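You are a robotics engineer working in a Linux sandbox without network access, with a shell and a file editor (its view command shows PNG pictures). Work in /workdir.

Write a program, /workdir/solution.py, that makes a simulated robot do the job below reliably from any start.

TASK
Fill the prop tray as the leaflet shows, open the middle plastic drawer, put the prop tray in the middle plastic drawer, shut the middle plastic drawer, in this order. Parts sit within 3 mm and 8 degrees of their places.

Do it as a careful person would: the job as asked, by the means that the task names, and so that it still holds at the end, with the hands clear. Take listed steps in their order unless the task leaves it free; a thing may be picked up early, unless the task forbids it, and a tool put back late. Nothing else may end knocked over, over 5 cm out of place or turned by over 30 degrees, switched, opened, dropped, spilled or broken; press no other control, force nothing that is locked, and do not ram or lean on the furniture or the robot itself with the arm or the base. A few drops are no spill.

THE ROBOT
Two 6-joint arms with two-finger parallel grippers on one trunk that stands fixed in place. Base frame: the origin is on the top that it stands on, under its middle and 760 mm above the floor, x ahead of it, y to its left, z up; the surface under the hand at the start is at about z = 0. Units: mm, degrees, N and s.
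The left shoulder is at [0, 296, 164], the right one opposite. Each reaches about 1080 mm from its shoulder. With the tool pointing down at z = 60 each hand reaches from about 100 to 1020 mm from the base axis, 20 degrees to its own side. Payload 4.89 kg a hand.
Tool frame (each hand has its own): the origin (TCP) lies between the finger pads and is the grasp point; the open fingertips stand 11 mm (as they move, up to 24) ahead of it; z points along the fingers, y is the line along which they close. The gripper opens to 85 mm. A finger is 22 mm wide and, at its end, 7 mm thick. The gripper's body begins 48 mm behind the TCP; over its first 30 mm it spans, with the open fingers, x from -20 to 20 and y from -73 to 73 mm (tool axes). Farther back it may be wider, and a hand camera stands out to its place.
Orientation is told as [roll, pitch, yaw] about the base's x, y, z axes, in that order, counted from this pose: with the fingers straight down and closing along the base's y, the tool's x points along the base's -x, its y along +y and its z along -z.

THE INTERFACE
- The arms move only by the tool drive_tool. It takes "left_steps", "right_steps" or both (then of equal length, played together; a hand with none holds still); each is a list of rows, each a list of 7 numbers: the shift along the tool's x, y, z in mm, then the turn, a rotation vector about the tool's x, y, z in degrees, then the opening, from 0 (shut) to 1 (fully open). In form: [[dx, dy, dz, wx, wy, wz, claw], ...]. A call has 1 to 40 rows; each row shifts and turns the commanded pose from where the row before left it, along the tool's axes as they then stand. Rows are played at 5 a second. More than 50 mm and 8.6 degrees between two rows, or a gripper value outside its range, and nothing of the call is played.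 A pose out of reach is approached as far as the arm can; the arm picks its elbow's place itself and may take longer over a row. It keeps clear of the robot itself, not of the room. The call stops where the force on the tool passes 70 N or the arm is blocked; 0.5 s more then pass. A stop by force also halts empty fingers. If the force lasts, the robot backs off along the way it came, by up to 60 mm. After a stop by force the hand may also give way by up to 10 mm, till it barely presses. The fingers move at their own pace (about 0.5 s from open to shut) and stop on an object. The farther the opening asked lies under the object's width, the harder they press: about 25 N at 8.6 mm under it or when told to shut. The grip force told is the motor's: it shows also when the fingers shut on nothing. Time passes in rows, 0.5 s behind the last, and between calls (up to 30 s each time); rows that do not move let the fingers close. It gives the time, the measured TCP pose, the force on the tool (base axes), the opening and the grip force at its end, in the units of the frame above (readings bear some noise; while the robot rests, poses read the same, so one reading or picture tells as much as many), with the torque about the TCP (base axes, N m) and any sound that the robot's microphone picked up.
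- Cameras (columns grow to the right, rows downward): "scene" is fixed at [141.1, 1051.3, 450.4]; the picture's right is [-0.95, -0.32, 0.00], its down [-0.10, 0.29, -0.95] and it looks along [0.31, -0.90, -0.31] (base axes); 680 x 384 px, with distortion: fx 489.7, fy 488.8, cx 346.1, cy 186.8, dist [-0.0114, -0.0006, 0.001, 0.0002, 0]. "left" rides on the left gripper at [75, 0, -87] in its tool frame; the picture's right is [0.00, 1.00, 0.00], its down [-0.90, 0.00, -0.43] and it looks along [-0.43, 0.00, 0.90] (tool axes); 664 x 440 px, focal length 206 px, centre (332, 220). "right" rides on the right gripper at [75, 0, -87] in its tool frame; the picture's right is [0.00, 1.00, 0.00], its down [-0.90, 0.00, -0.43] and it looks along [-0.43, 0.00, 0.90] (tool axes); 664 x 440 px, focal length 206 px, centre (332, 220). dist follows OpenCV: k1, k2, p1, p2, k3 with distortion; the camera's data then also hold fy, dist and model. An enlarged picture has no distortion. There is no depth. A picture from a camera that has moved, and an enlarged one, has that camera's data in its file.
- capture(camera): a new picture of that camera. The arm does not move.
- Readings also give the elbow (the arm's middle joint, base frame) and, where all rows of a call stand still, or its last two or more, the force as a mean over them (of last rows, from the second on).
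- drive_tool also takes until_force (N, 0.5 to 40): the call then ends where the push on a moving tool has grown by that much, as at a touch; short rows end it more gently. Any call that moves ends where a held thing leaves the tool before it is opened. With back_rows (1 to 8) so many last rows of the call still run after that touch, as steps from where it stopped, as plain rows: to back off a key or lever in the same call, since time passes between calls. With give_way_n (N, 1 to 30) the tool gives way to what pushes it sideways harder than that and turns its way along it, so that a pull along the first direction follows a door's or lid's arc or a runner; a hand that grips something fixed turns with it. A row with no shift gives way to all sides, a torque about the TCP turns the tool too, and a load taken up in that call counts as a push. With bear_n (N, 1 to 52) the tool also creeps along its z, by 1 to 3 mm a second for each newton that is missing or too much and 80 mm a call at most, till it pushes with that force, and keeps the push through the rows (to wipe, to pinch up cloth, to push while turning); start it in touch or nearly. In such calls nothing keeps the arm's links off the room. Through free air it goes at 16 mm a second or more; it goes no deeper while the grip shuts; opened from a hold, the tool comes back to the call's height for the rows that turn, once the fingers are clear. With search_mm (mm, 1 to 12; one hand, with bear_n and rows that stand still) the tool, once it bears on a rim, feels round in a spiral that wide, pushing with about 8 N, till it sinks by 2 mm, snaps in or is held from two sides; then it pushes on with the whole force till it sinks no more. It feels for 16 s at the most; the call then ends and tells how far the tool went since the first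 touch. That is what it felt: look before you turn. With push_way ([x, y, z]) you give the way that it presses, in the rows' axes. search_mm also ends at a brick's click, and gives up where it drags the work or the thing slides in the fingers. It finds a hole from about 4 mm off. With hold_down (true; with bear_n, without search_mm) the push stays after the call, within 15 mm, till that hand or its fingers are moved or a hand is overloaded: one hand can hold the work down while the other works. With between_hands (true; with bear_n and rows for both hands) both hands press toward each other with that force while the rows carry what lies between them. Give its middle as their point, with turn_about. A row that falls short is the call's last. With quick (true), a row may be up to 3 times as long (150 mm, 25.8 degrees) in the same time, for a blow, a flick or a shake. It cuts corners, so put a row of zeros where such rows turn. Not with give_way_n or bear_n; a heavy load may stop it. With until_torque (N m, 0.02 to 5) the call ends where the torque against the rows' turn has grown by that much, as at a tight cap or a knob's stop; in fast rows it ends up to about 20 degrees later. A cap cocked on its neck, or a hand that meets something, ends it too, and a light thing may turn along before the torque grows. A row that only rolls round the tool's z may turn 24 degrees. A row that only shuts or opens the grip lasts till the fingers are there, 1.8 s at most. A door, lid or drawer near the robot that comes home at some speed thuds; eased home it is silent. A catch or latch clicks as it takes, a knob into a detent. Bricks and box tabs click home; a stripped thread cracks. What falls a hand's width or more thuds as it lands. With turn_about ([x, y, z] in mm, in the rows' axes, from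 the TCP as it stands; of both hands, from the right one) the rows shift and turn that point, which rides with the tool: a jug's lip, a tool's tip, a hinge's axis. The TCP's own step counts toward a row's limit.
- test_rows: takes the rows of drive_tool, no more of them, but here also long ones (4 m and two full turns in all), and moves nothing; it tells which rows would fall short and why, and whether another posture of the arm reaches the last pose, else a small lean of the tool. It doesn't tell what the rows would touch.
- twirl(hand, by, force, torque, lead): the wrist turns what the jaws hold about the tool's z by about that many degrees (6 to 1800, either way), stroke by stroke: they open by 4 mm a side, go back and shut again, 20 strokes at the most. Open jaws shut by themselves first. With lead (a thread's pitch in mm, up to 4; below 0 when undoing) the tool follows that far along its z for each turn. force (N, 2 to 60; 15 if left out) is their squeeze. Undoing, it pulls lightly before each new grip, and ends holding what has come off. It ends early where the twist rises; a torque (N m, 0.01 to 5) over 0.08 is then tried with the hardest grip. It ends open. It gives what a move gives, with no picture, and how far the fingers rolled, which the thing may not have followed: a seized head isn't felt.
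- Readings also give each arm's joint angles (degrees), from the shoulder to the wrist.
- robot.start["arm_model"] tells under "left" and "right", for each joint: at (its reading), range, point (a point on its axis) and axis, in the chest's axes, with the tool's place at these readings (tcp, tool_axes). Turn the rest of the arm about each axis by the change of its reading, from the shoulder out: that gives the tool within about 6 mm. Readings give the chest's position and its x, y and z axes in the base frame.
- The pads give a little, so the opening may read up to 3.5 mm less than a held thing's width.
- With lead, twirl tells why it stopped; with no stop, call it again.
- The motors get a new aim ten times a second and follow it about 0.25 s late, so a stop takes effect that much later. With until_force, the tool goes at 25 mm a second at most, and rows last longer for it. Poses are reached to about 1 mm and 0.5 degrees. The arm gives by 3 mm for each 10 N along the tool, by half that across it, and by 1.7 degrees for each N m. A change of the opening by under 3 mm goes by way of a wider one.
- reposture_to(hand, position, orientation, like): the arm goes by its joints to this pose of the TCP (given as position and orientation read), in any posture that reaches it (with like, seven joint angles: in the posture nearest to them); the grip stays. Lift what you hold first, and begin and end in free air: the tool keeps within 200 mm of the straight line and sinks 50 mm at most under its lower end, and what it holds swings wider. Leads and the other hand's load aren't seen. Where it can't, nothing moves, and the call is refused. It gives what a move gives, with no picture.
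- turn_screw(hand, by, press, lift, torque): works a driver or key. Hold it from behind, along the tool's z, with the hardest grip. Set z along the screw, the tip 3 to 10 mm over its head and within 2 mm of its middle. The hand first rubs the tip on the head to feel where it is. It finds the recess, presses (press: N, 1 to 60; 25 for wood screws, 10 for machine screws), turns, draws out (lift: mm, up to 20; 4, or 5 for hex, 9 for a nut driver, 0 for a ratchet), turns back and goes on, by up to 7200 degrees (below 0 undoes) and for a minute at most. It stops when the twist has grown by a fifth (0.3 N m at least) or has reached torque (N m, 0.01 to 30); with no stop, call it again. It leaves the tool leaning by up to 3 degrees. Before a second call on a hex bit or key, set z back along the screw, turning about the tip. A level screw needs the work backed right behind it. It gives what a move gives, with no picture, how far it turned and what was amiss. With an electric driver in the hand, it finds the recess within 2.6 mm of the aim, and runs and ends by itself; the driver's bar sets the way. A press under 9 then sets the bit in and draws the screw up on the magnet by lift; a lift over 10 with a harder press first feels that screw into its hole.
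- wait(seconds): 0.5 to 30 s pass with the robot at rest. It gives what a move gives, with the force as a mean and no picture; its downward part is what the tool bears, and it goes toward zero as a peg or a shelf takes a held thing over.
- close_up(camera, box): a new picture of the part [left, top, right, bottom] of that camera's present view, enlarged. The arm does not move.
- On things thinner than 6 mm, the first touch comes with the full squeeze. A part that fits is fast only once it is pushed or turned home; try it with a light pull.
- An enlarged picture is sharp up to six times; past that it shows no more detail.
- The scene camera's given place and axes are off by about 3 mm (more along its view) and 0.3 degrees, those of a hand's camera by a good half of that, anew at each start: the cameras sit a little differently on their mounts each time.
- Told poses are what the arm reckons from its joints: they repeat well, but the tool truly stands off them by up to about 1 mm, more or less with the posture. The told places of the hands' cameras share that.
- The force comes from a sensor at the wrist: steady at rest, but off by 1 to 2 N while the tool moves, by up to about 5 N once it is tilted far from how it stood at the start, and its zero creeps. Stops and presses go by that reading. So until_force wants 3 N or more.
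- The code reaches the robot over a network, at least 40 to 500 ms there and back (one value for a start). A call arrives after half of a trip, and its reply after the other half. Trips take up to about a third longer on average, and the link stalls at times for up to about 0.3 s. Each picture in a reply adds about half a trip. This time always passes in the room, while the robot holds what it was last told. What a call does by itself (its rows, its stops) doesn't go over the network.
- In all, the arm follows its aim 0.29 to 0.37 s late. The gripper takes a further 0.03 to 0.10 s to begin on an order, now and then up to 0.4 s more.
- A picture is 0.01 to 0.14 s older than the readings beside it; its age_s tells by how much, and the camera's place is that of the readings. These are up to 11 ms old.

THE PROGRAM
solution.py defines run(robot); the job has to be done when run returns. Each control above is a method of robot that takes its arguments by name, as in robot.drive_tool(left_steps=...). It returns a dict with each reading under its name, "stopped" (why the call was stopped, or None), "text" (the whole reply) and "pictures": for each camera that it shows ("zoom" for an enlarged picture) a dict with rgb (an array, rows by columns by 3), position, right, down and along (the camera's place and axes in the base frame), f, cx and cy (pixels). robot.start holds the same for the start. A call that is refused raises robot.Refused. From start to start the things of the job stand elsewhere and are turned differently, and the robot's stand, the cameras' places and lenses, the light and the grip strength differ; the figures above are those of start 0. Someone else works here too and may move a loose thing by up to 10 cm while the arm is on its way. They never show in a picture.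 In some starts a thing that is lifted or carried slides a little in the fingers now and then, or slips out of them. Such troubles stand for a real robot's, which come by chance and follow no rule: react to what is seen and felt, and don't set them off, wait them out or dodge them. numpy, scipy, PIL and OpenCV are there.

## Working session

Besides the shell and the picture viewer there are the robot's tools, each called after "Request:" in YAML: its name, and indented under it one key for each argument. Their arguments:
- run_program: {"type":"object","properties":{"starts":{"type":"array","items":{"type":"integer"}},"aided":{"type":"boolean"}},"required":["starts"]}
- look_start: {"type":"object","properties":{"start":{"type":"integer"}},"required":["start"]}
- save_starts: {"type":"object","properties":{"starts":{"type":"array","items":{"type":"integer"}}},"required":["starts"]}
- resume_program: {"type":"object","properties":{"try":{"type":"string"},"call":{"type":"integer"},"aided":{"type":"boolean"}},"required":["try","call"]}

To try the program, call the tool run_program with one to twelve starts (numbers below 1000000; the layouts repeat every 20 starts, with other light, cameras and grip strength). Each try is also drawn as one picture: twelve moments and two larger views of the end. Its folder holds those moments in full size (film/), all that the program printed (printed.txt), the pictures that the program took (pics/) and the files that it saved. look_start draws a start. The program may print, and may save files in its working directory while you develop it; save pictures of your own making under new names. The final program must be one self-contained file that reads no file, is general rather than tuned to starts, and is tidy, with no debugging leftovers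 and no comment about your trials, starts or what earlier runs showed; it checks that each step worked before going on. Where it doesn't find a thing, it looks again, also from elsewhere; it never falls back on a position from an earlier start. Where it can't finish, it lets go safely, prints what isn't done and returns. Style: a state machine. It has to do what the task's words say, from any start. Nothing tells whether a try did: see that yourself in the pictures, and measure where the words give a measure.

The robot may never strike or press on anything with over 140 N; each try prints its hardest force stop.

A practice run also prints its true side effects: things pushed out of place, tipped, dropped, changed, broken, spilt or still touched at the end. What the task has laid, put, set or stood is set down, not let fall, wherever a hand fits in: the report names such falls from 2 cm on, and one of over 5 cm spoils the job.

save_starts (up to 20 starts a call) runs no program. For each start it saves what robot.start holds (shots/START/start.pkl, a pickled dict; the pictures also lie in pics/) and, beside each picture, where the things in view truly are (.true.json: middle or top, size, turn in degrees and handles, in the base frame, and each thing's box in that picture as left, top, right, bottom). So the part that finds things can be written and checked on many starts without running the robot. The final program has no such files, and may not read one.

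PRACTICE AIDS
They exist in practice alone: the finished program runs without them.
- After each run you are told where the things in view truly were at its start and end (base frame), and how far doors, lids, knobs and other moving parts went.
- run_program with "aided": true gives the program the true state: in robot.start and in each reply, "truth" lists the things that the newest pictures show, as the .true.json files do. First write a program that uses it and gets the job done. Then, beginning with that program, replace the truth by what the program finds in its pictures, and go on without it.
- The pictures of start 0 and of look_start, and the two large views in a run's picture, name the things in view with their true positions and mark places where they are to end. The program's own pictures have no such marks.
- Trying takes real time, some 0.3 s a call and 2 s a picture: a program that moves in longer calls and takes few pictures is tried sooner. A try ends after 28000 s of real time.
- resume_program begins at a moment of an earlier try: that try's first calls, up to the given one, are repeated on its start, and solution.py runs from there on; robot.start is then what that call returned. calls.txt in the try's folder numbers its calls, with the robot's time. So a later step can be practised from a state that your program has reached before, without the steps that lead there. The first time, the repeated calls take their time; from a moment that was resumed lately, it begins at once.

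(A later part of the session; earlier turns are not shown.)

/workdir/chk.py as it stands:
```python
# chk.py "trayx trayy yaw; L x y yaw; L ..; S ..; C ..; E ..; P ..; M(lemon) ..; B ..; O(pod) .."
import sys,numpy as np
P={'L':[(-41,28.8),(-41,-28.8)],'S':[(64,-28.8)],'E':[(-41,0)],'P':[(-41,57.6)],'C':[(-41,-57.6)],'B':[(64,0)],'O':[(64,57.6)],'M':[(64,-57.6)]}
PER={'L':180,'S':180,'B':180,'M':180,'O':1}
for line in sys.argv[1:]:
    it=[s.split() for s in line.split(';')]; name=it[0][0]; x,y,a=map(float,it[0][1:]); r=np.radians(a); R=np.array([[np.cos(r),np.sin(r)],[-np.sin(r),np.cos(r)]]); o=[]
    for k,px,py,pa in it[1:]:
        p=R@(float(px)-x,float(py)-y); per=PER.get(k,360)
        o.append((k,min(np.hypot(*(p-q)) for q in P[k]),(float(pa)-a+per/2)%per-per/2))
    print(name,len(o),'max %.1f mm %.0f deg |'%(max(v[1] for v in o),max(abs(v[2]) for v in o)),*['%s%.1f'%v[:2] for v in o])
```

Request:
run_program:
  starts: [6000,6001,6002,6003,6004,6005,6006,6007,6008,6009]

```text
start 6000: the program ran to its end; ended at 1145 s after 473 calls; force stops 0; side effects: none; picture: runs/073_start6000/film.png
truly, at the start (base frame, mm): prop tray middle [292.0, 22.0, 28.0], turned 170.0 degrees; long divider middle [484.0, 82.0, 22.0], turned -101.0 degrees; long divider middle [528.0, 73.0, 22.0], turned -101.0 degrees; short divider middle [573.0, 64.0, 22.0], turned -101.0 degrees; toy carrot middle [343.0, -284.0, 20.0], turned -3.0 degrees; toy eggplant middle [344.0, -191.0, 16.0], turned 114.0 degrees; toy pepper middle [609.0, -140.0, 22.0], turned -140.0 degrees; toy lemon middle [268.0, -372.0, 25.0], turned -7.0 degrees; flat wooden bar middle [591.0, -305.0, 8.0], turned -85.0 degrees; coffee pod middle [404.0, -492.0, 22.0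], turned 163.0 degrees; toy carrot middle [283.0, 416.0, 20.0], turned -27.0 degrees; toy eggplant middle [247.0, 270.0, 16.0], turned 145.0 degrees; toy lemon middle [358.0, 247.0, 25.0], turned 162.0 degrees; coffee pod middle [423.0, 375.0, 22.0], turned -47.0 degrees; middle plastic drawer middle [729.0, -578.0, 136.0], slid to 0.0 (shut 0.0, open 210.0); middle plastic drawer inside top [708.0, -535.0, 122.0], turned -154.0 degrees
truly, at the end (base frame, mm): prop tray middle [708.0, -534.0, 150.0], turned -154.0 degrees; long divider middle [732.0, -490.0, 136.0], turned 26.0 degrees; long divider middle [758.0, -542.0, 136.0], turned 26.0 degrees; short divider middle [638.0, -537.0, 136.0], turned 26.0 degrees; toy carrot middle [720.0, -464.0, 146.0], turned -155.0 degrees; toy eggplant middle [744.0, -515.0, 142.0], turned -154.0 degrees; toy pepper middle [770.0, -567.0, 149.0], turned -154.0 degrees; toy lemon middle [268.0, -372.0, 25.0], turned -7.0 degrees; flat wooden bar middle [650.0, -562.0, 134.0], turned 26.0 degrees; coffee pod middle [404.0, -492.0, 22.0], turned 163.0 degrees; toy carrot middle [283.0, 416.0, 20.0], turned -27.0 degrees; toy eggplant middle [246.0, 270.0, 16.0], turned 145.0 degrees; toy lemon middle [626.0, -512.0, 152.0], turned 26.0 degrees; coffee pod middle [675.0, -614.0, 149.0], turned -58.0 degrees; middle plastic drawer middle [729.0, -579.0, 136.0], slid to -0.0 (shut 0.0, open 210.0); marker cap middle [453.0, -313.0, 10.0], turned -124.0 degrees
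truly, parts that move: middle plastic drawer slides from 0 (shut) to 210 (open) mm: 0 at the start, 0 to 203.9 on the way, -0 at the end
PICK: the short divider has slipped out
PLACE: stopped in row 17 (right hand): the held thing left the tool
PLACE: stopped in row 6 (right hand): the held thing left the tool
PLACE: stopped in row 15 (left hand): the held thing left the tool
PICK: the lemon is not where it was
The job is done.

start 6001: the program ran to its end; ended at 613 s after 299 calls; force stops 0; side effects: none; picture: runs/073_start6001/film.png
truly, at the start (base frame, mm): prop tray middle [268.0, -95.0, 28.0], turned -82.0 degrees; long divider middle [429.0, -43.0, 22.0], turned -89.0 degrees; long divider middle [474.0, -43.0, 22.0], turned -89.0 degrees; short divider middle [519.0, -42.0, 22.0], turned -89.0 degrees; toy carrot middle [269.0, -419.0, 20.0], turned -13.0 degrees; toy eggplant middle [317.0, -262.0, 16.0], turned 171.0 degrees; toy pepper middle [569.0, -396.0, 22.0], turned -123.0 degrees; toy lemon middle [253.0, -513.0, 25.0], turned 116.0 degrees; flat wooden bar middle [545.0, -282.0, 8.0], turned -92.0 degrees; coffee pod middle [473.0, -625.0, 22.0], turned 22.0 degrees; toy carrot middle [400.0, 117.0, 20.0], turned -159.0 degrees; toy eggplant middle [397.0, 241.0, 16.0], turned -52.0 degrees; toy lemon middle [293.0, 241.0, 25.0], turned 95.0 degrees; coffee pod middle [283.0, 83.0, 22.0], turned -30.0 degrees; middle plastic drawer middle [732.0, -601.0, 136.0], slid to 0.0 (shut 0.0, open 210.0); middle plastic drawer inside top [694.0, -573.0, 122.0], turned -126.0 degrees
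truly, at the end (base frame, mm): prop tray middle [693.0, -573.0, 150.0], turned -126.0 degrees; long divider middle [694.0, -523.0, 136.0], turned -126.0 degrees; long divider middle [739.0, -557.0, 136.0], turned -126.0 degrees; short divider middle [632.0, -608.0, 136.0], turned -126.0 degrees; toy carrot middle [269.0, -419.0, 20.0], turned -13.0 degrees; toy eggplant middle [716.0, -540.0, 142.0], turned -126.0 degrees; toy pepper middle [763.0, -574.0, 149.0], turned -127.0 degrees; toy lemon middle [253.0, -513.0, 25.0], turned 116.0 degrees; flat wooden bar middle [655.0, -625.0, 134.0], turned -126.0 degrees; coffee pod middle [473.0, -625.0, 22.0], turned 22.0 degrees; toy carrot middle [670.0, -506.0, 146.0], turned -126.0 degrees; toy eggplant middle [397.0, 241.0, 16.0], turned -52.0 degrees; toy lemon middle [610.0, -592.0, 152.0], turned 53.0 degrees; coffee pod middle [702.0, -659.0, 149.0], turned -75.0 degrees; middle plastic drawer middle [733.0, -602.0, 136.0], slid to -0.0 (shut 0.0, open 210.0); marker cap middle [403.0, -413.0, 10.0], turned -124.0 degrees
truly, parts that move: middle plastic drawer slides from 0 (shut) to 210 (open) mm: 0 at the start, 0 to 203.9 on the way, -0 at the end
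The job is done.

start 6002: the program ran to its end; ended at 645 s after 300 calls; force stops 0; side effects: none; picture: runs/073_start6002/film.png
truly, at the start (base frame, mm): prop tray middle [187.0, 19.0, 28.0], turned -80.0 degrees; long divider middle [368.0, 54.0, 22.0], turned -75.0 degrees; long divider middle [412.0, 65.0, 22.0], turned -75.0 degrees; short divider middle [455.0, 77.0, 22.0], turned -75.0 degrees; toy carrot middle [256.0, -271.0, 20.0], turned -48.0 degrees; toy eggplant middle [210.0, -177.0, 16.0], turned -4.0 degrees; toy pepper middle [532.0, -287.0, 22.0], turned -82.0 degrees; toy lemon middle [346.0, -481.0, 25.0], turned -105.0 degrees; flat wooden bar middle [563.0, 71.0, 8.0], turned -108.0 degrees; coffee pod middle [252.0, -418.0, 22.0], turned 70.0 degrees; toy carrot middle [294.0, 235.0, 20.0], turned -105.0 degrees; toy lemon middle [240.0, 417.0, 25.0], turned 20.0 degrees; coffee pod middle [405.0, 297.0, 22.0], turned -125.0 degrees; middle plastic drawer middle [674.0, -430.0, 136.0], slid to 0.0 (shut 0.0, open 210.0); middle plastic drawer inside top [639.0, -398.0, 122.0], turned -131.0 degrees; top plastic drawer middle [674.0, -430.0, 216.0], slid to 0.0 (shut 0.0, open 210.0)
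truly, at the end (base frame, mm): prop tray middle [638.0, -397.0, 150.0], turned -131.0 degrees; long divider middle [644.0, -346.0, 136.0], turned -131.0 degrees; long divider middle [687.0, -384.0, 136.0], turned -131.0 degrees; short divider middle [574.0, -425.0, 136.0], turned -132.0 degrees; toy carrot middle [256.0, -271.0, 20.0], turned -48.0 degrees; toy eggplant middle [665.0, -366.0, 142.0], turned -131.0 degrees; toy pepper middle [709.0, -404.0, 149.0], turned -131.0 degrees; toy lemon middle [554.0, -406.0, 152.0], turned 48.0 degrees; flat wooden bar middle [596.0, -445.0, 134.0], turned -132.0 degrees; coffee pod middle [252.0, -418.0, 22.0], turned 70.0 degrees; toy carrot middle [621.0, -327.0, 146.0], turned -133.0 degrees; toy eggplant middle [160.0, 238.0, 16.0], turned -45.0 degrees; toy lemon middle [240.0, 417.0, 25.0], turned 20.0 degrees; coffee pod middle [639.0, -483.0, 149.0], turned 128.0 degrees; middle plastic drawer middle [675.0, -430.0, 136.0], slid to -0.0 (shut 0.0, open 210.0); top plastic drawer middle [675.0, -430.0, 216.0], slid to 0.1 (shut 0.0, open 210.0)
truly, parts that move: middle plastic drawer slides from 0 (shut) to 210 (open) mm: 0 at the start, 0 to 203.8 on the way, -0 at the end; top plastic drawer slides from 0 (shut) to 210 (open) mm: 0 at the start, 0 to 0.1 on the way, 0.1 at the end
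The job is done.

start 6003: the program ran to its end; ended at 629 s after 285 calls; force stops 0; side effects: none; picture: runs/073_start6003/film.png
truly, at the start (base frame, mm): prop tray middle [290.0, -40.0, 28.0], turned -172.0 degrees; long divider middle [476.0, 4.0, 22.0], turned -92.0 degrees; long divider middle [521.0, 3.0, 22.0], turned -92.0 degrees; short divider middle [566.0, 1.0, 22.0], turned -92.0 degrees; toy carrot middle [287.0, -344.0, 20.0], turned -53.0 degrees; toy eggplant middle [254.0, -237.0, 16.0], turned -161.0 degrees; toy pepper middle [346.0, -478.0, 22.0], turned 112.0 degrees; toy lemon middle [485.0, -510.0, 25.0], turned 107.0 degrees; flat wooden bar middle [390.0, -192.0, 8.0], turned 115.0 degrees; coffee pod middle [609.0, -223.0, 22.0], turned 42.0 degrees; toy carrot middle [443.0, 194.0, 20.0], turned 25.0 degrees; toy eggplant middle [312.0, 186.0, 16.0], turned -134.0 degrees; toy lemon middle [385.0, 394.0, 25.0], turned -149.0 degrees; coffee pod middle [436.0, 283.0, 22.0], turned 87.0 degrees; middle plastic drawer middle [765.0, -529.0, 136.0], slid to 0.0 (shut 0.0, open 210.0); middle plastic drawer inside top [725.0, -504.0, 122.0], turned -123.0 degrees
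truly, at the end (base frame, mm): prop tray middle [724.0, -502.0, 150.0], turned -123.0 degrees; long divider middle [722.0, -452.0, 136.0], turned -123.0 degrees; long divider middle [770.0, -482.0, 136.0], turned -123.0 degrees; short divider middle [666.0, -540.0, 136.0], turned -123.0 degrees; toy carrot middle [287.0, -344.0, 20.0], turned -53.0 degrees; toy eggplant middle [254.0, -237.0, 16.0], turned -161.0 degrees; toy pepper middle [795.0, -497.0, 149.0], turned -122.0 degrees; toy lemon middle [485.0, -510.0, 25.0], turned 107.0 degrees; flat wooden bar middle [689.0, -556.0, 134.0], turned -122.0 degrees; coffee pod middle [609.0, -223.0, 22.0], turned 42.0 degrees; toy carrot middle [698.0, -436.0, 146.0], turned -123.0 degrees; toy eggplant middle [746.0, -468.0, 142.0], turned -122.0 degrees; toy lemon middle [641.0, -526.0, 152.0], turned -124.0 degrees; coffee pod middle [738.0, -587.0, 149.0], turned 121.0 degrees; middle plastic drawer middle [766.0, -530.0, 136.0], slid to -0.0 (shut 0.0, open 210.0); middle plastic drawer inside top [725.0, -505.0, 122.0], turned -123.0 degrees
truly, parts that move: middle plastic drawer slides from 0 (shut) to 210 (open) mm: 0 at the start, 0 to 205.3 on the way, -0 at the end
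The job is done.

start 6004: the program ran to its end; ended at 686 s after 301 calls; force stops 0; side effects: none; picture: runs/073_start6004/film.png
truly, at the start (base frame, mm): prop tray middle [251.0, -42.0, 28.0], turned 49.0 degrees; long divider middle [490.0, 77.0, 22.0], turned -89.0 degrees; long divider middle [535.0, 77.0, 22.0], turned -89.0 degrees; short divider middle [580.0, 78.0, 22.0], turned -89.0 degrees; toy carrot middle [342.0, -403.0, 20.0], turned 13.0 degrees; toy eggplant middle [354.0, -282.0, 16.0], turned -104.0 degrees; toy pepper middle [682.0, -215.0, 22.0], turned -8.0 degrees; toy lemon middle [464.0, -500.0, 25.0], turned 91.0 degrees; flat wooden bar middle [709.0, -39.0, 8.0], turned 177.0 degrees; coffee pod middle [520.0, -402.0, 22.0], turned 60.0 degrees; toy carrot middle [265.0, 459.0, 20.0], turned -73.0 degrees; toy eggplant middle [402.0, 378.0, 16.0], turned 54.0 degrees; toy lemon middle [390.0, 194.0, 25.0], turned -87.0 degrees; coffee pod middle [533.0, 248.0, 22.0], turned -126.0 degrees; middle plastic drawer middle [804.0, -498.0, 136.0], slid to 0.0 (shut 0.0, open 210.0); middle plastic drawer inside top [765.0, -471.0, 122.0], turned -124.0 degrees
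truly, at the end (base frame, mm): prop tray middle [765.0, -471.0, 150.0], turned -124.0 degrees; long divider middle [764.0, -421.0, 136.0], turned 56.0 degrees; long divider middle [811.0, -453.0, 136.0], turned 56.0 degrees; short divider middle [705.0, -508.0, 136.0], turned 56.0 degrees; toy carrot middle [740.0, -405.0, 146.0], turned -124.0 degrees; toy eggplant middle [788.0, -437.0, 142.0], turned -123.0 degrees; toy pepper middle [835.0, -470.0, 149.0], turned -124.0 degrees; toy lemon middle [464.0, -500.0, 25.0], turned 91.0 degrees; flat wooden bar middle [728.0, -524.0, 134.0], turned -126.0 degrees; coffee pod middle [520.0, -402.0, 22.0], turned 60.0 degrees; toy carrot middle [265.0, 459.0, 20.0], turned -73.0 degrees; toy eggplant middle [402.0, 378.0, 16.0], turned 54.0 degrees; toy lemon middle [683.0, -492.0, 152.0], turned 56.0 degrees; coffee pod middle [776.0, -555.0, 149.0], turned 90.0 degrees; middle plastic drawer middle [806.0, -500.0, 136.0], slid to -0.0 (shut 0.0, open 210.0); middle plastic drawer inside top [766.0, -473.0, 122.0], turned -124.0 degrees
truly, parts that move: middle plastic drawer slides from 0 (shut) to 210 (open) mm: 0 at the start, 0 to 202.8 on the way, -0 at the end; top plastic drawer slides from 0 (shut) to 210 (open) mm: 0.3 at the start, 0.3 to 0.3 on the way, 0.3 at the end
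The job is done.

start 6005: the program ran to its end; ended at 565 s after 285 calls; force stops 0; side effects: none; picture: runs/073_start6005/film.png
truly, at the start (base frame, mm): prop tray middle [277.0, -7.0, 28.0], turned -132.0 degrees; long divider middle [458.0, 51.0, 22.0], turned -86.0 degrees; long divider middle [503.0, 54.0, 22.0], turned -86.0 degrees; short divider middle [548.0, 57.0, 22.0], turned -86.0 degrees; toy carrot middle [319.0, -376.0, 20.0], turned -4.0 degrees; toy eggplant middle [253.0, -190.0, 16.0], turned -16.0 degrees; toy pepper middle [584.0, -317.0, 22.0], turned -93.0 degrees; toy lemon middle [444.0, -429.0, 25.0], turned -179.0 degrees; flat wooden bar middle [581.0, -182.0, 8.0], turned -86.0 degrees; coffee pod middle [372.0, -261.0, 22.0], turned 126.0 degrees; toy carrot middle [361.0, 299.0, 20.0], turned 104.0 degrees; toy eggplant middle [468.0, 225.0, 16.0], turned 57.0 degrees; toy lemon middle [400.0, 493.0, 25.0], turned -75.0 degrees; coffee pod middle [248.0, 382.0, 22.0], turned -36.0 degrees; middle plastic drawer middle [748.0, -438.0, 136.0], slid to 0.0 (shut 0.0, open 210.0); middle plastic drawer inside top [711.0, -408.0, 122.0], turned -129.0 degrees
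truly, at the end (base frame, mm): prop tray middle [710.0, -407.0, 150.0], turned -129.0 degrees; long divider middle [715.0, -358.0, 136.0], turned -130.0 degrees; long divider middle [759.0, -394.0, 136.0], turned -129.0 degrees; short divider middle [648.0, -438.0, 136.0], turned -129.0 degrees; toy carrot middle [693.0, -339.0, 146.0], turned -129.0 degrees; toy eggplant middle [736.0, -376.0, 142.0], turned -129.0 degrees; toy pepper middle [782.0, -412.0, 149.0], turned -129.0 degrees; toy lemon middle [625.0, -422.0, 152.0], turned -130.0 degrees; flat wooden bar middle [670.0, -456.0, 134.0], turned -130.0 degrees; coffee pod middle [714.0, -494.0, 149.0], turned 17.0 degrees; toy carrot middle [361.0, 299.0, 20.0], turned 104.0 degrees; toy eggplant middle [468.0, 225.0, 16.0], turned 57.0 degrees; toy lemon middle [400.0, 493.0, 25.0], turned -75.0 degrees; coffee pod middle [248.0, 382.0, 22.0], turned -36.0 degrees; middle plastic drawer middle [749.0, -439.0, 136.0], slid to -0.0 (shut 0.0, open 210.0); middle plastic drawer inside top [712.0, -408.0, 122.0], turned -129.0 degrees
truly, parts that move: middle plastic drawer slides from 0 (shut) to 210 (open) mm: 0 at the start, 0 to 203.5 on the way, -0 at the end
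The job is done.

start 6006: the program ran to its end; ended at 723 s after 286 calls; force stops 0; side effects: none; picture: runs/073_start6006/film.png
truly, at the start (base frame, mm): prop tray middle [251.0, 74.0, 28.0], turned -57.0 degrees; long divider middle [454.0, 66.0, 22.0], turned -75.0 degrees; long divider middle [498.0, 77.0, 22.0], turned -75.0 degrees; short divider middle [541.0, 89.0, 22.0], turned -75.0 degrees; toy carrot middle [248.0, -282.0, 20.0], turned 98.0 degrees; toy eggplant middle [353.0, -168.0, 16.0], turned -57.0 degrees; toy pepper middle [579.0, -305.0, 22.0], turned -106.0 degrees; toy lemon middle [375.0, -400.0, 25.0], turned 46.0 degrees; flat wooden bar middle [643.0, -147.0, 8.0], turned -76.0 degrees; coffee pod middle [575.0, -134.0, 22.0], turned -2.0 degrees; toy carrot middle [241.0, 316.0, 20.0], turned -75.0 degrees; toy eggplant middle [448.0, 324.0, 16.0], turned -94.0 degrees; toy lemon middle [329.0, 294.0, 25.0], turned -102.0 degrees; coffee pod middle [303.0, 447.0, 22.0], turned 101.0 degrees; middle plastic drawer middle [807.0, -458.0, 136.0], slid to 0.0 (shut 0.0, open 210.0); middle plastic drawer inside top [788.0, -414.0, 122.0], turned -157.0 degrees
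truly, at the end (base frame, mm): prop tray middle [788.0, -414.0, 150.0], turned -157.0 degrees; long divider middle [815.0, -372.0, 136.0], turned -157.0 degrees; long divider middle [837.0, -424.0, 136.0], turned -157.0 degrees; short divider middle [718.0, -413.0, 136.0], turned -156.0 degrees; toy carrot middle [803.0, -346.0, 146.0], turned -157.0 degrees; toy eggplant middle [826.0, -397.0, 142.0], turned -156.0 degrees; toy pepper middle [849.0, -451.0, 149.0], turned -157.0 degrees; toy lemon middle [707.0, -388.0, 152.0], turned -156.0 degrees; flat wooden bar middle [729.0, -439.0, 134.0], turned -157.0 degrees; coffee pod middle [752.0, -493.0, 149.0], turned -118.0 degrees; toy carrot middle [241.0, 316.0, 20.0], turned -75.0 degrees; toy eggplant middle [448.0, 324.0, 16.0], turned -94.0 degrees; toy lemon middle [329.0, 294.0, 25.0], turned -102.0 degrees; coffee pod middle [303.0, 447.0, 22.0], turned 101.0 degrees; middle plastic drawer middle [807.0, -459.0, 136.0], slid to -0.0 (shut 0.0, open 210.0); middle plastic drawer inside top [788.0, -415.0, 122.0], turned -157.0 degrees
truly, parts that move: middle plastic drawer slides from 0 (shut) to 210 (open) mm: 0 at the start, 0 to 203.2 on the way, -0 at the end
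The job is done.

start 6007: the program ran to its end; ended at 705 s after 334 calls; force stops 0; side effects: none; picture: runs/073_start6007/film.png
truly, at the start (base frame, mm): prop tray middle [313.0, 56.0, 28.0], turned 16.0 degrees; long divider middle [480.0, 65.0, 22.0], turned -90.0 degrees; long divider middle [525.0, 65.0, 22.0], turned -90.0 degrees; short divider middle [570.0, 65.0, 22.0], turned -90.0 degrees; toy carrot middle [330.0, -389.0, 20.0], turned -48.0 degrees; toy eggplant middle [249.0, -205.0, 16.0], turned 171.0 degrees; toy pepper middle [603.0, -158.0, 22.0], turned 144.0 degrees; toy lemon middle [321.0, -528.0, 25.0], turned 107.0 degrees; flat wooden bar middle [658.0, 125.0, 8.0], turned 45.0 degrees; coffee pod middle [497.0, -488.0, 22.0], turned 30.0 degrees; toy carrot middle [413.0, 462.0, 20.0], turned -176.0 degrees; toy eggplant middle [305.0, 203.0, 16.0], turned 1.0 degrees; toy lemon middle [297.0, 401.0, 25.0], turned -75.0 degrees; coffee pod middle [483.0, 391.0, 22.0], turned -165.0 degrees; middle plastic drawer middle [810.0, -465.0, 136.0], slid to 0.0 (shut 0.0, open 210.0); middle plastic drawer inside top [792.0, -421.0, 122.0], turned -157.0 degrees
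truly, at the end (base frame, mm): prop tray middle [792.0, -421.0, 150.0], turned -157.0 degrees; long divider middle [819.0, -379.0, 136.0], turned 23.0 degrees; long divider middle [841.0, -431.0, 136.0], turned 23.0 degrees; short divider middle [722.0, -420.0, 136.0], turned 23.0 degrees; toy carrot middle [330.0, -389.0, 20.0], turned -48.0 degrees; toy eggplant middle [249.0, -205.0, 16.0], turned 171.0 degrees; toy pepper middle [852.0, -458.0, 149.0], turned -157.0 degrees; toy lemon middle [321.0, -528.0, 25.0], turned 107.0 degrees; flat wooden bar middle [733.0, -445.0, 134.0], turned -157.0 degrees; coffee pod middle [757.0, -499.0, 149.0], turned -72.0 degrees; toy carrot middle [807.0, -351.0, 146.0], turned -155.0 degrees; toy eggplant middle [829.0, -406.0, 142.0], turned -157.0 degrees; toy lemon middle [711.0, -394.0, 152.0], turned 24.0 degrees; coffee pod middle [498.0, 408.0, 22.0], turned 90.0 degrees; middle plastic drawer middle [811.0, -467.0, 136.0], slid to -0.0 (shut 0.0, open 210.0); middle plastic drawer inside top [793.0, -423.0, 122.0], turned -157.0 degrees
truly, parts that move: middle plastic drawer slides from 0 (shut) to 210 (open) mm: 0 at the start, 0 to 201.6 on the way, -0 at the end
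PLACE: stopped in row 7 (left hand): the held thing left the tool
The job is done.

start 6008: the program ran to its end; ended at 560 s after 278 calls; force stops 0; side effects: none; picture: runs/073_start6008/film.png
truly, at the start (base frame, mm): prop tray middle [300.0, 5.0, 28.0], turned -114.0 degrees; long divider middle [473.0, 50.0, 22.0], turned -91.0 degrees; long divider middle [518.0, 49.0, 22.0], turned -91.0 degrees; short divider middle [563.0, 48.0, 22.0], turned -91.0 degrees; toy carrot middle [381.0, -275.0, 20.0], turned -20.0 degrees; toy eggplant middle [259.0, -252.0, 16.0], turned 91.0 degrees; toy pepper middle [631.0, -277.0, 22.0], turned -107.0 degrees; toy lemon middle [249.0, -355.0, 25.0], turned 139.0 degrees; flat wooden bar middle [587.0, -166.0, 8.0], turned -14.0 degrees; coffee pod middle [458.0, -413.0, 22.0], turned 67.0 degrees; toy carrot middle [420.0, 297.0, 20.0], turned 179.0 degrees; toy eggplant middle [390.0, 201.0, 16.0], turned -162.0 degrees; toy lemon middle [445.0, 411.0, 25.0], turned 14.0 degrees; coffee pod middle [317.0, 340.0, 22.0], turned -112.0 degrees; middle plastic drawer middle [747.0, -453.0, 136.0], slid to 0.0 (shut 0.0, open 210.0); middle plastic drawer inside top [724.0, -411.0, 122.0], turned -151.0 degrees
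truly, at the end (base frame, mm): prop tray middle [725.0, -412.0, 150.0], turned -151.0 degrees; long divider middle [747.0, -367.0, 136.0], turned -151.0 degrees; long divider middle [774.0, -416.0, 136.0], turned -151.0 degrees; short divider middle [655.0, -418.0, 136.0], turned -151.0 degrees; toy carrot middle [381.0, -275.0, 20.0], turned -20.0 degrees; toy eggplant middle [259.0, -252.0, 16.0], turned 91.0 degrees; toy pepper middle [789.0, -443.0, 149.0], turned -151.0 degrees; toy lemon middle [249.0, -355.0, 25.0], turned 139.0 degrees; flat wooden bar middle [669.0, -444.0, 134.0], turned 30.0 degrees; coffee pod middle [698.0, -493.0, 149.0], turned -49.0 degrees; toy carrot middle [733.0, -342.0, 146.0], turned -151.0 degrees; toy eggplant middle [760.0, -392.0, 142.0], turned -150.0 degrees; toy lemon middle [642.0, -393.0, 152.0], turned 29.0 degrees; coffee pod middle [317.0, 340.0, 22.0], turned -112.0 degrees; middle plastic drawer middle [748.0, -455.0, 136.0], slid to -0.0 (shut 0.0, open 210.0); middle plastic drawer inside top [725.0, -413.0, 122.0], turned -151.0 degrees
truly, parts that move: middle plastic drawer slides from 0 (shut) to 210 (open) mm: 0 at the start, 0 to 203.5 on the way, -0 at the end
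The job is done.

start 6009: the program ran to its end; ended at 602 s after 274 calls; force stops 0; side effects: none; picture: runs/073_start6009/film.png
truly, at the start (base frame, mm): prop tray middle [288.0, -20.0, 28.0], turned -20.0 degrees; long divider middle [460.0, 32.0, 22.0], turned -92.0 degrees; long divider middle [505.0, 31.0, 22.0], turned -92.0 degrees; short divider middle [550.0, 30.0, 22.0], turned -92.0 degrees; toy carrot middle [368.0, -301.0, 20.0], turned -104.0 degrees; toy eggplant middle [256.0, -417.0, 16.0], turned -71.0 degrees; toy pepper middle [539.0, -465.0, 22.0], turned 90.0 degrees; toy lemon middle [405.0, -497.0, 25.0], turned -129.0 degrees; flat wooden bar middle [628.0, -182.0, 8.0], turned 42.0 degrees; coffee pod middle [678.0, -267.0, 22.0], turned 176.0 degrees; toy carrot middle [525.0, 209.0, 20.0], turned 15.0 degrees; toy eggplant middle [268.0, 212.0, 16.0], turned 86.0 degrees; toy lemon middle [489.0, 342.0, 25.0], turned -142.0 degrees; coffee pod middle [352.0, 146.0, 22.0], turned -105.0 degrees; middle plastic drawer middle [803.0, -537.0, 136.0], slid to 0.0 (shut 0.0, open 210.0); middle plastic drawer inside top [771.0, -501.0, 122.0], turned -139.0 degrees
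truly, at the end (base frame, mm): prop tray middle [771.0, -499.0, 150.0], turned -139.0 degrees; long divider middle [784.0, -451.0, 136.0], turned -139.0 degrees; long divider middle [821.0, -495.0, 136.0], turned -139.0 degrees; short divider middle [704.0, -520.0, 136.0], turned -139.0 degrees; toy carrot middle [368.0, -301.0, 20.0], turned -104.0 degrees; toy eggplant middle [256.0, -417.0, 16.0], turned -71.0 degrees; toy pepper middle [840.0, -517.0, 149.0], turned -139.0 degrees; toy lemon middle [405.0, -497.0, 25.0], turned -129.0 degrees; flat wooden bar middle [724.0, -542.0, 134.0], turned 41.0 degrees; coffee pod middle [678.0, -267.0, 22.0], turned 176.0 degrees; toy carrot middle [765.0, -430.0, 146.0], turned -139.0 degrees; toy eggplant middle [801.0, -473.0, 142.0], turned -139.0 degrees; toy lemon middle [685.0, -497.0, 152.0], turned 40.0 degrees; coffee pod middle [761.0, -585.0, 149.0], turned 114.0 degrees; middle plastic drawer middle [803.0, -538.0, 136.0], slid to -0.0 (shut 0.0, open 210.0); middle plastic drawer inside top [772.0, -501.0, 122.0], turned -139.0 degrees
truly, parts that move: middle plastic drawer slides from 0 (shut) to 210 (open) mm: 0 at the start, 0 to 203.9 on the way, -0 at the end
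The job is done.
```

```bash
cd /workdir && python3 chk.py \
"6000 708 -534 -154; L 732 -490 26; L 758 -542 26; S 638 -537 26; C 720 -464 -155; E 744 -515 -154; P 770 -567 -154; M 626 -512 26; B 650 -562 26; O 675 -614 0" \
"6001 693 -573 -126; L 694 -523 -126; L 739 -557 -126; S 632 -608 -126; C 670 -506 -126; E 716 -540 -126; P 763 -574 -127; M 610 -592 53; B 655 -625 -126; O 702 -659 0" \
"6002 638 -397 -131; L 644 -346 -131; L 687 -384 -131; S 574 -425 -132; C 621 -327 -133; E 665 -366 -131; P 709 -404 -131; M 554 -406 48; B 596 -445 -132; O 639 -483 0" \
"6003 724 -502 -123; L 722 -452 -123; L 770 -482 -123; S 666 -540 -123; C 698 -436 -123; E 746 -468 -122; P 795 -497 -122; M 641 -526 -124; B 689 -556 -122; O 738 -587 0" \
"6004 765 -471 -124; L 764 -421 56; L 811 -453 56; S 705 -508 56; C 740 -405 -124; E 788 -437 -123; P 835 -470 -124; M 683 -492 56; B 728 -524 -126; O 776 -555 0" \
"6005 710 -407 -129; L 715 -358 -130; L 759 -394 -129; S 648 -438 -129; C 693 -339 -129; E 736 -376 -129; P 782 -412 -129; M 625 -422 -130; B 670 -456 -130; O 714 -494 0" \
"6006 788 -414 -157; L 815 -372 -157; L 837 -424 -157; S 718 -413 -156; C 803 -346 -157; E 826 -397 -156; P 849 -451 -157; M 707 -388 -156; B 729 -439 -157; O 752 -493 0" \
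"6007 792 -421 -157; L 819 -379 23; L 841 -431 23; S 722 -420 23; C 807 -351 -155; E 829 -406 -157; P 852 -458 -157; M 711 -394 24; B 733 -445 -157; O 757 -499 0" \
"6008 725 -412 -151; L 747 -367 -151; L 774 -416 -151; S 655 -418 -151; C 733 -342 -151; E 760 -392 -150; P 789 -443 -151; M 642 -393 29; B 669 -444 30; O 698 -493 0" \
"6009 771 -499 -139; L 784 -451 -139; L 821 -495 -139; S 704 -520 -139; C 765 -430 -139; E 801 -473 -139; P 840 -517 -139; M 685 -497 40; B 724 -542 41; O 761 -585 0"
grep -c . runs/073_start6007/calls.txt; grep -n "left the tool" runs/073_start6007/calls.txt | cut -c1-200; head -c 600 runs/073_start6007/calls.txt
```

```text
6000 9 max 1.9 mm 1 deg | L0.3 L0.5 S0.8 C0.5 E1.3 P0.8 M1.9 B0.5 O0.7
6001 9 max 1.6 mm 1 deg | L0.2 L1.4 S0.2 C0.5 E1.1 P0.8 M1.6 B0.4 O0.4
6002 9 max 2.1 mm 2 deg | L1.4 L1.0 S1.4 C1.3 E0.1 P0.6 M2.1 B0.3 O0.5
6003 9 max 2.0 mm 1 deg | L0.2 L1.4 S1.0 C0.2 E0.5 P2.0 M1.7 B0.4 O0.6
6004 9 max 1.6 mm 2 deg | L0.1 L0.8 S0.3 C0.3 E0.1 P1.0 M1.5 B1.2 O1.6
6005 9 max 2.0 mm 1 deg | L1.9 L1.1 S0.9 C2.0 E0.9 P1.6 M1.5 B0.8 O1.1
6006 9 max 2.1 mm 1 deg | L0.7 L0.5 S0.5 C1.1 E1.0 P0.8 M2.1 B0.1 O1.1
6007 9 max 1.4 mm 2 deg | L0.7 L0.5 S0.5 C1.0 E1.3 P0.2 M1.1 B1.0 O1.4
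6008 9 max 1.5 mm 1 deg | L0.1 L1.5 S0.2 C0.3 E0.9 P0.5 M1.0 B1.0 O1.1
6009 9 max 1.6 mm 1 deg | L1.1 L1.2 S0.8 C1.6 E1.3 P1.5 M0.5 B1.6 O0.7
334
1 4.2 s drive_tool
2 6.3 s drive_tool
3 8.8 s drive_tool
4 9.0 s close_up
5 9.3 s capture
6 12.0 s drive_tool
7 12.1 s capture
8 15.2 s drive_tool
9 17.3 s drive_tool
10 17.5 s close_up
11 17.8 s capture
12 20.4 s drive_tool
13 20.6 s capture
14 24.9 s drive_tool
15 25.1 s capture
16 35.0 s drive_tool
17 35.2 s close_up
18 40.7 s drive_tool
19 40.8 s close_up
20 42.5 s drive_tool
21 45.2 s drive_tool
22 46.5 s drive_tool
23 47.8 s drive_tool
24 49.3 s drive_tool
25 52.7 s drive_tool
26 52.8 s close_up
27 55.3 s drive_tool
28 55.5 s close_up
29 57.0 s drive_tool
30 58.3 s drive_tool
31 59.4 s d
```

View /workdir/runs/073_start6007/film.png

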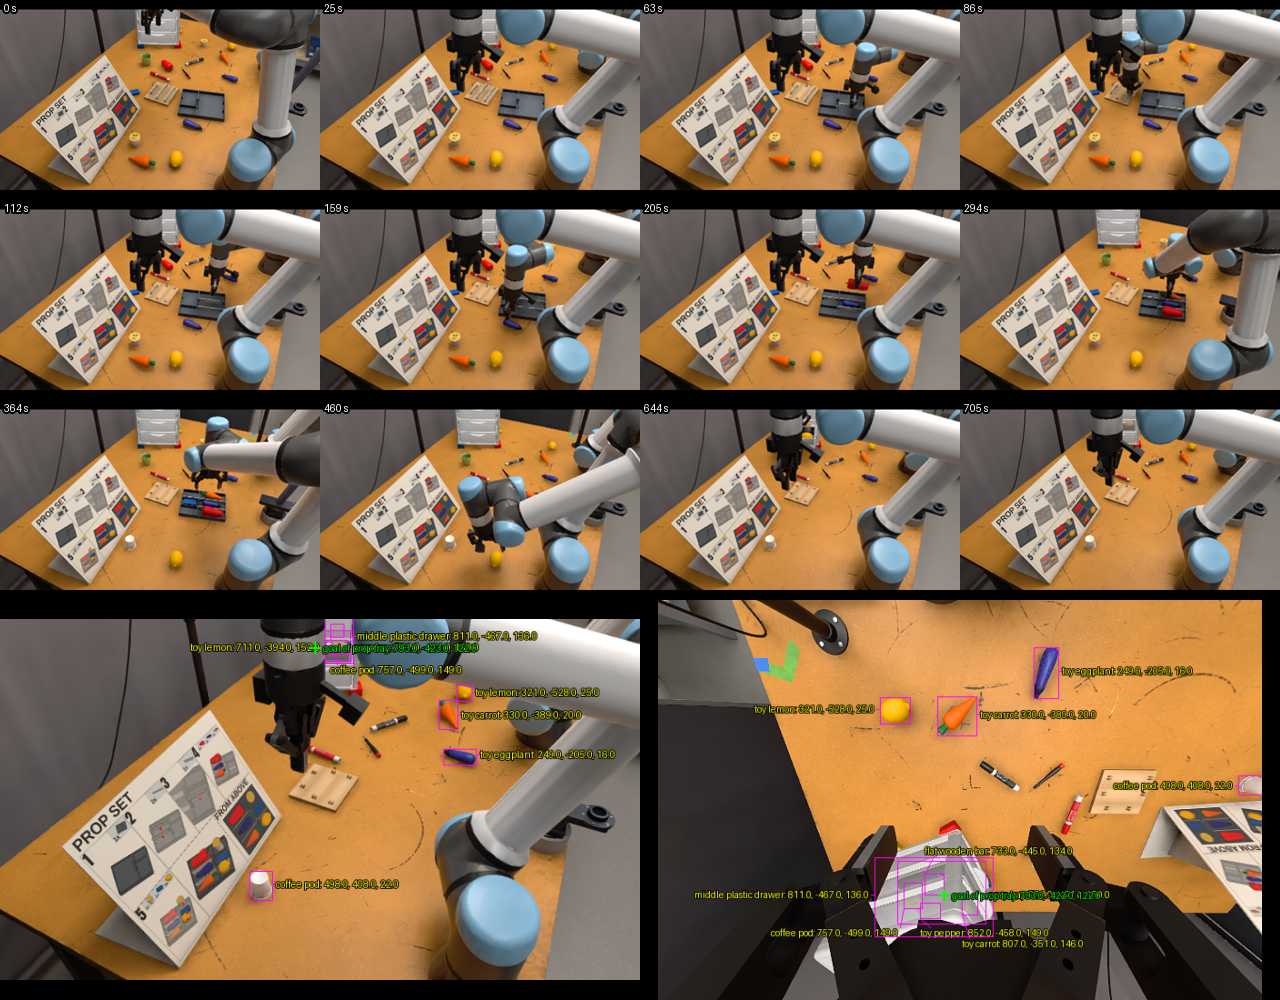

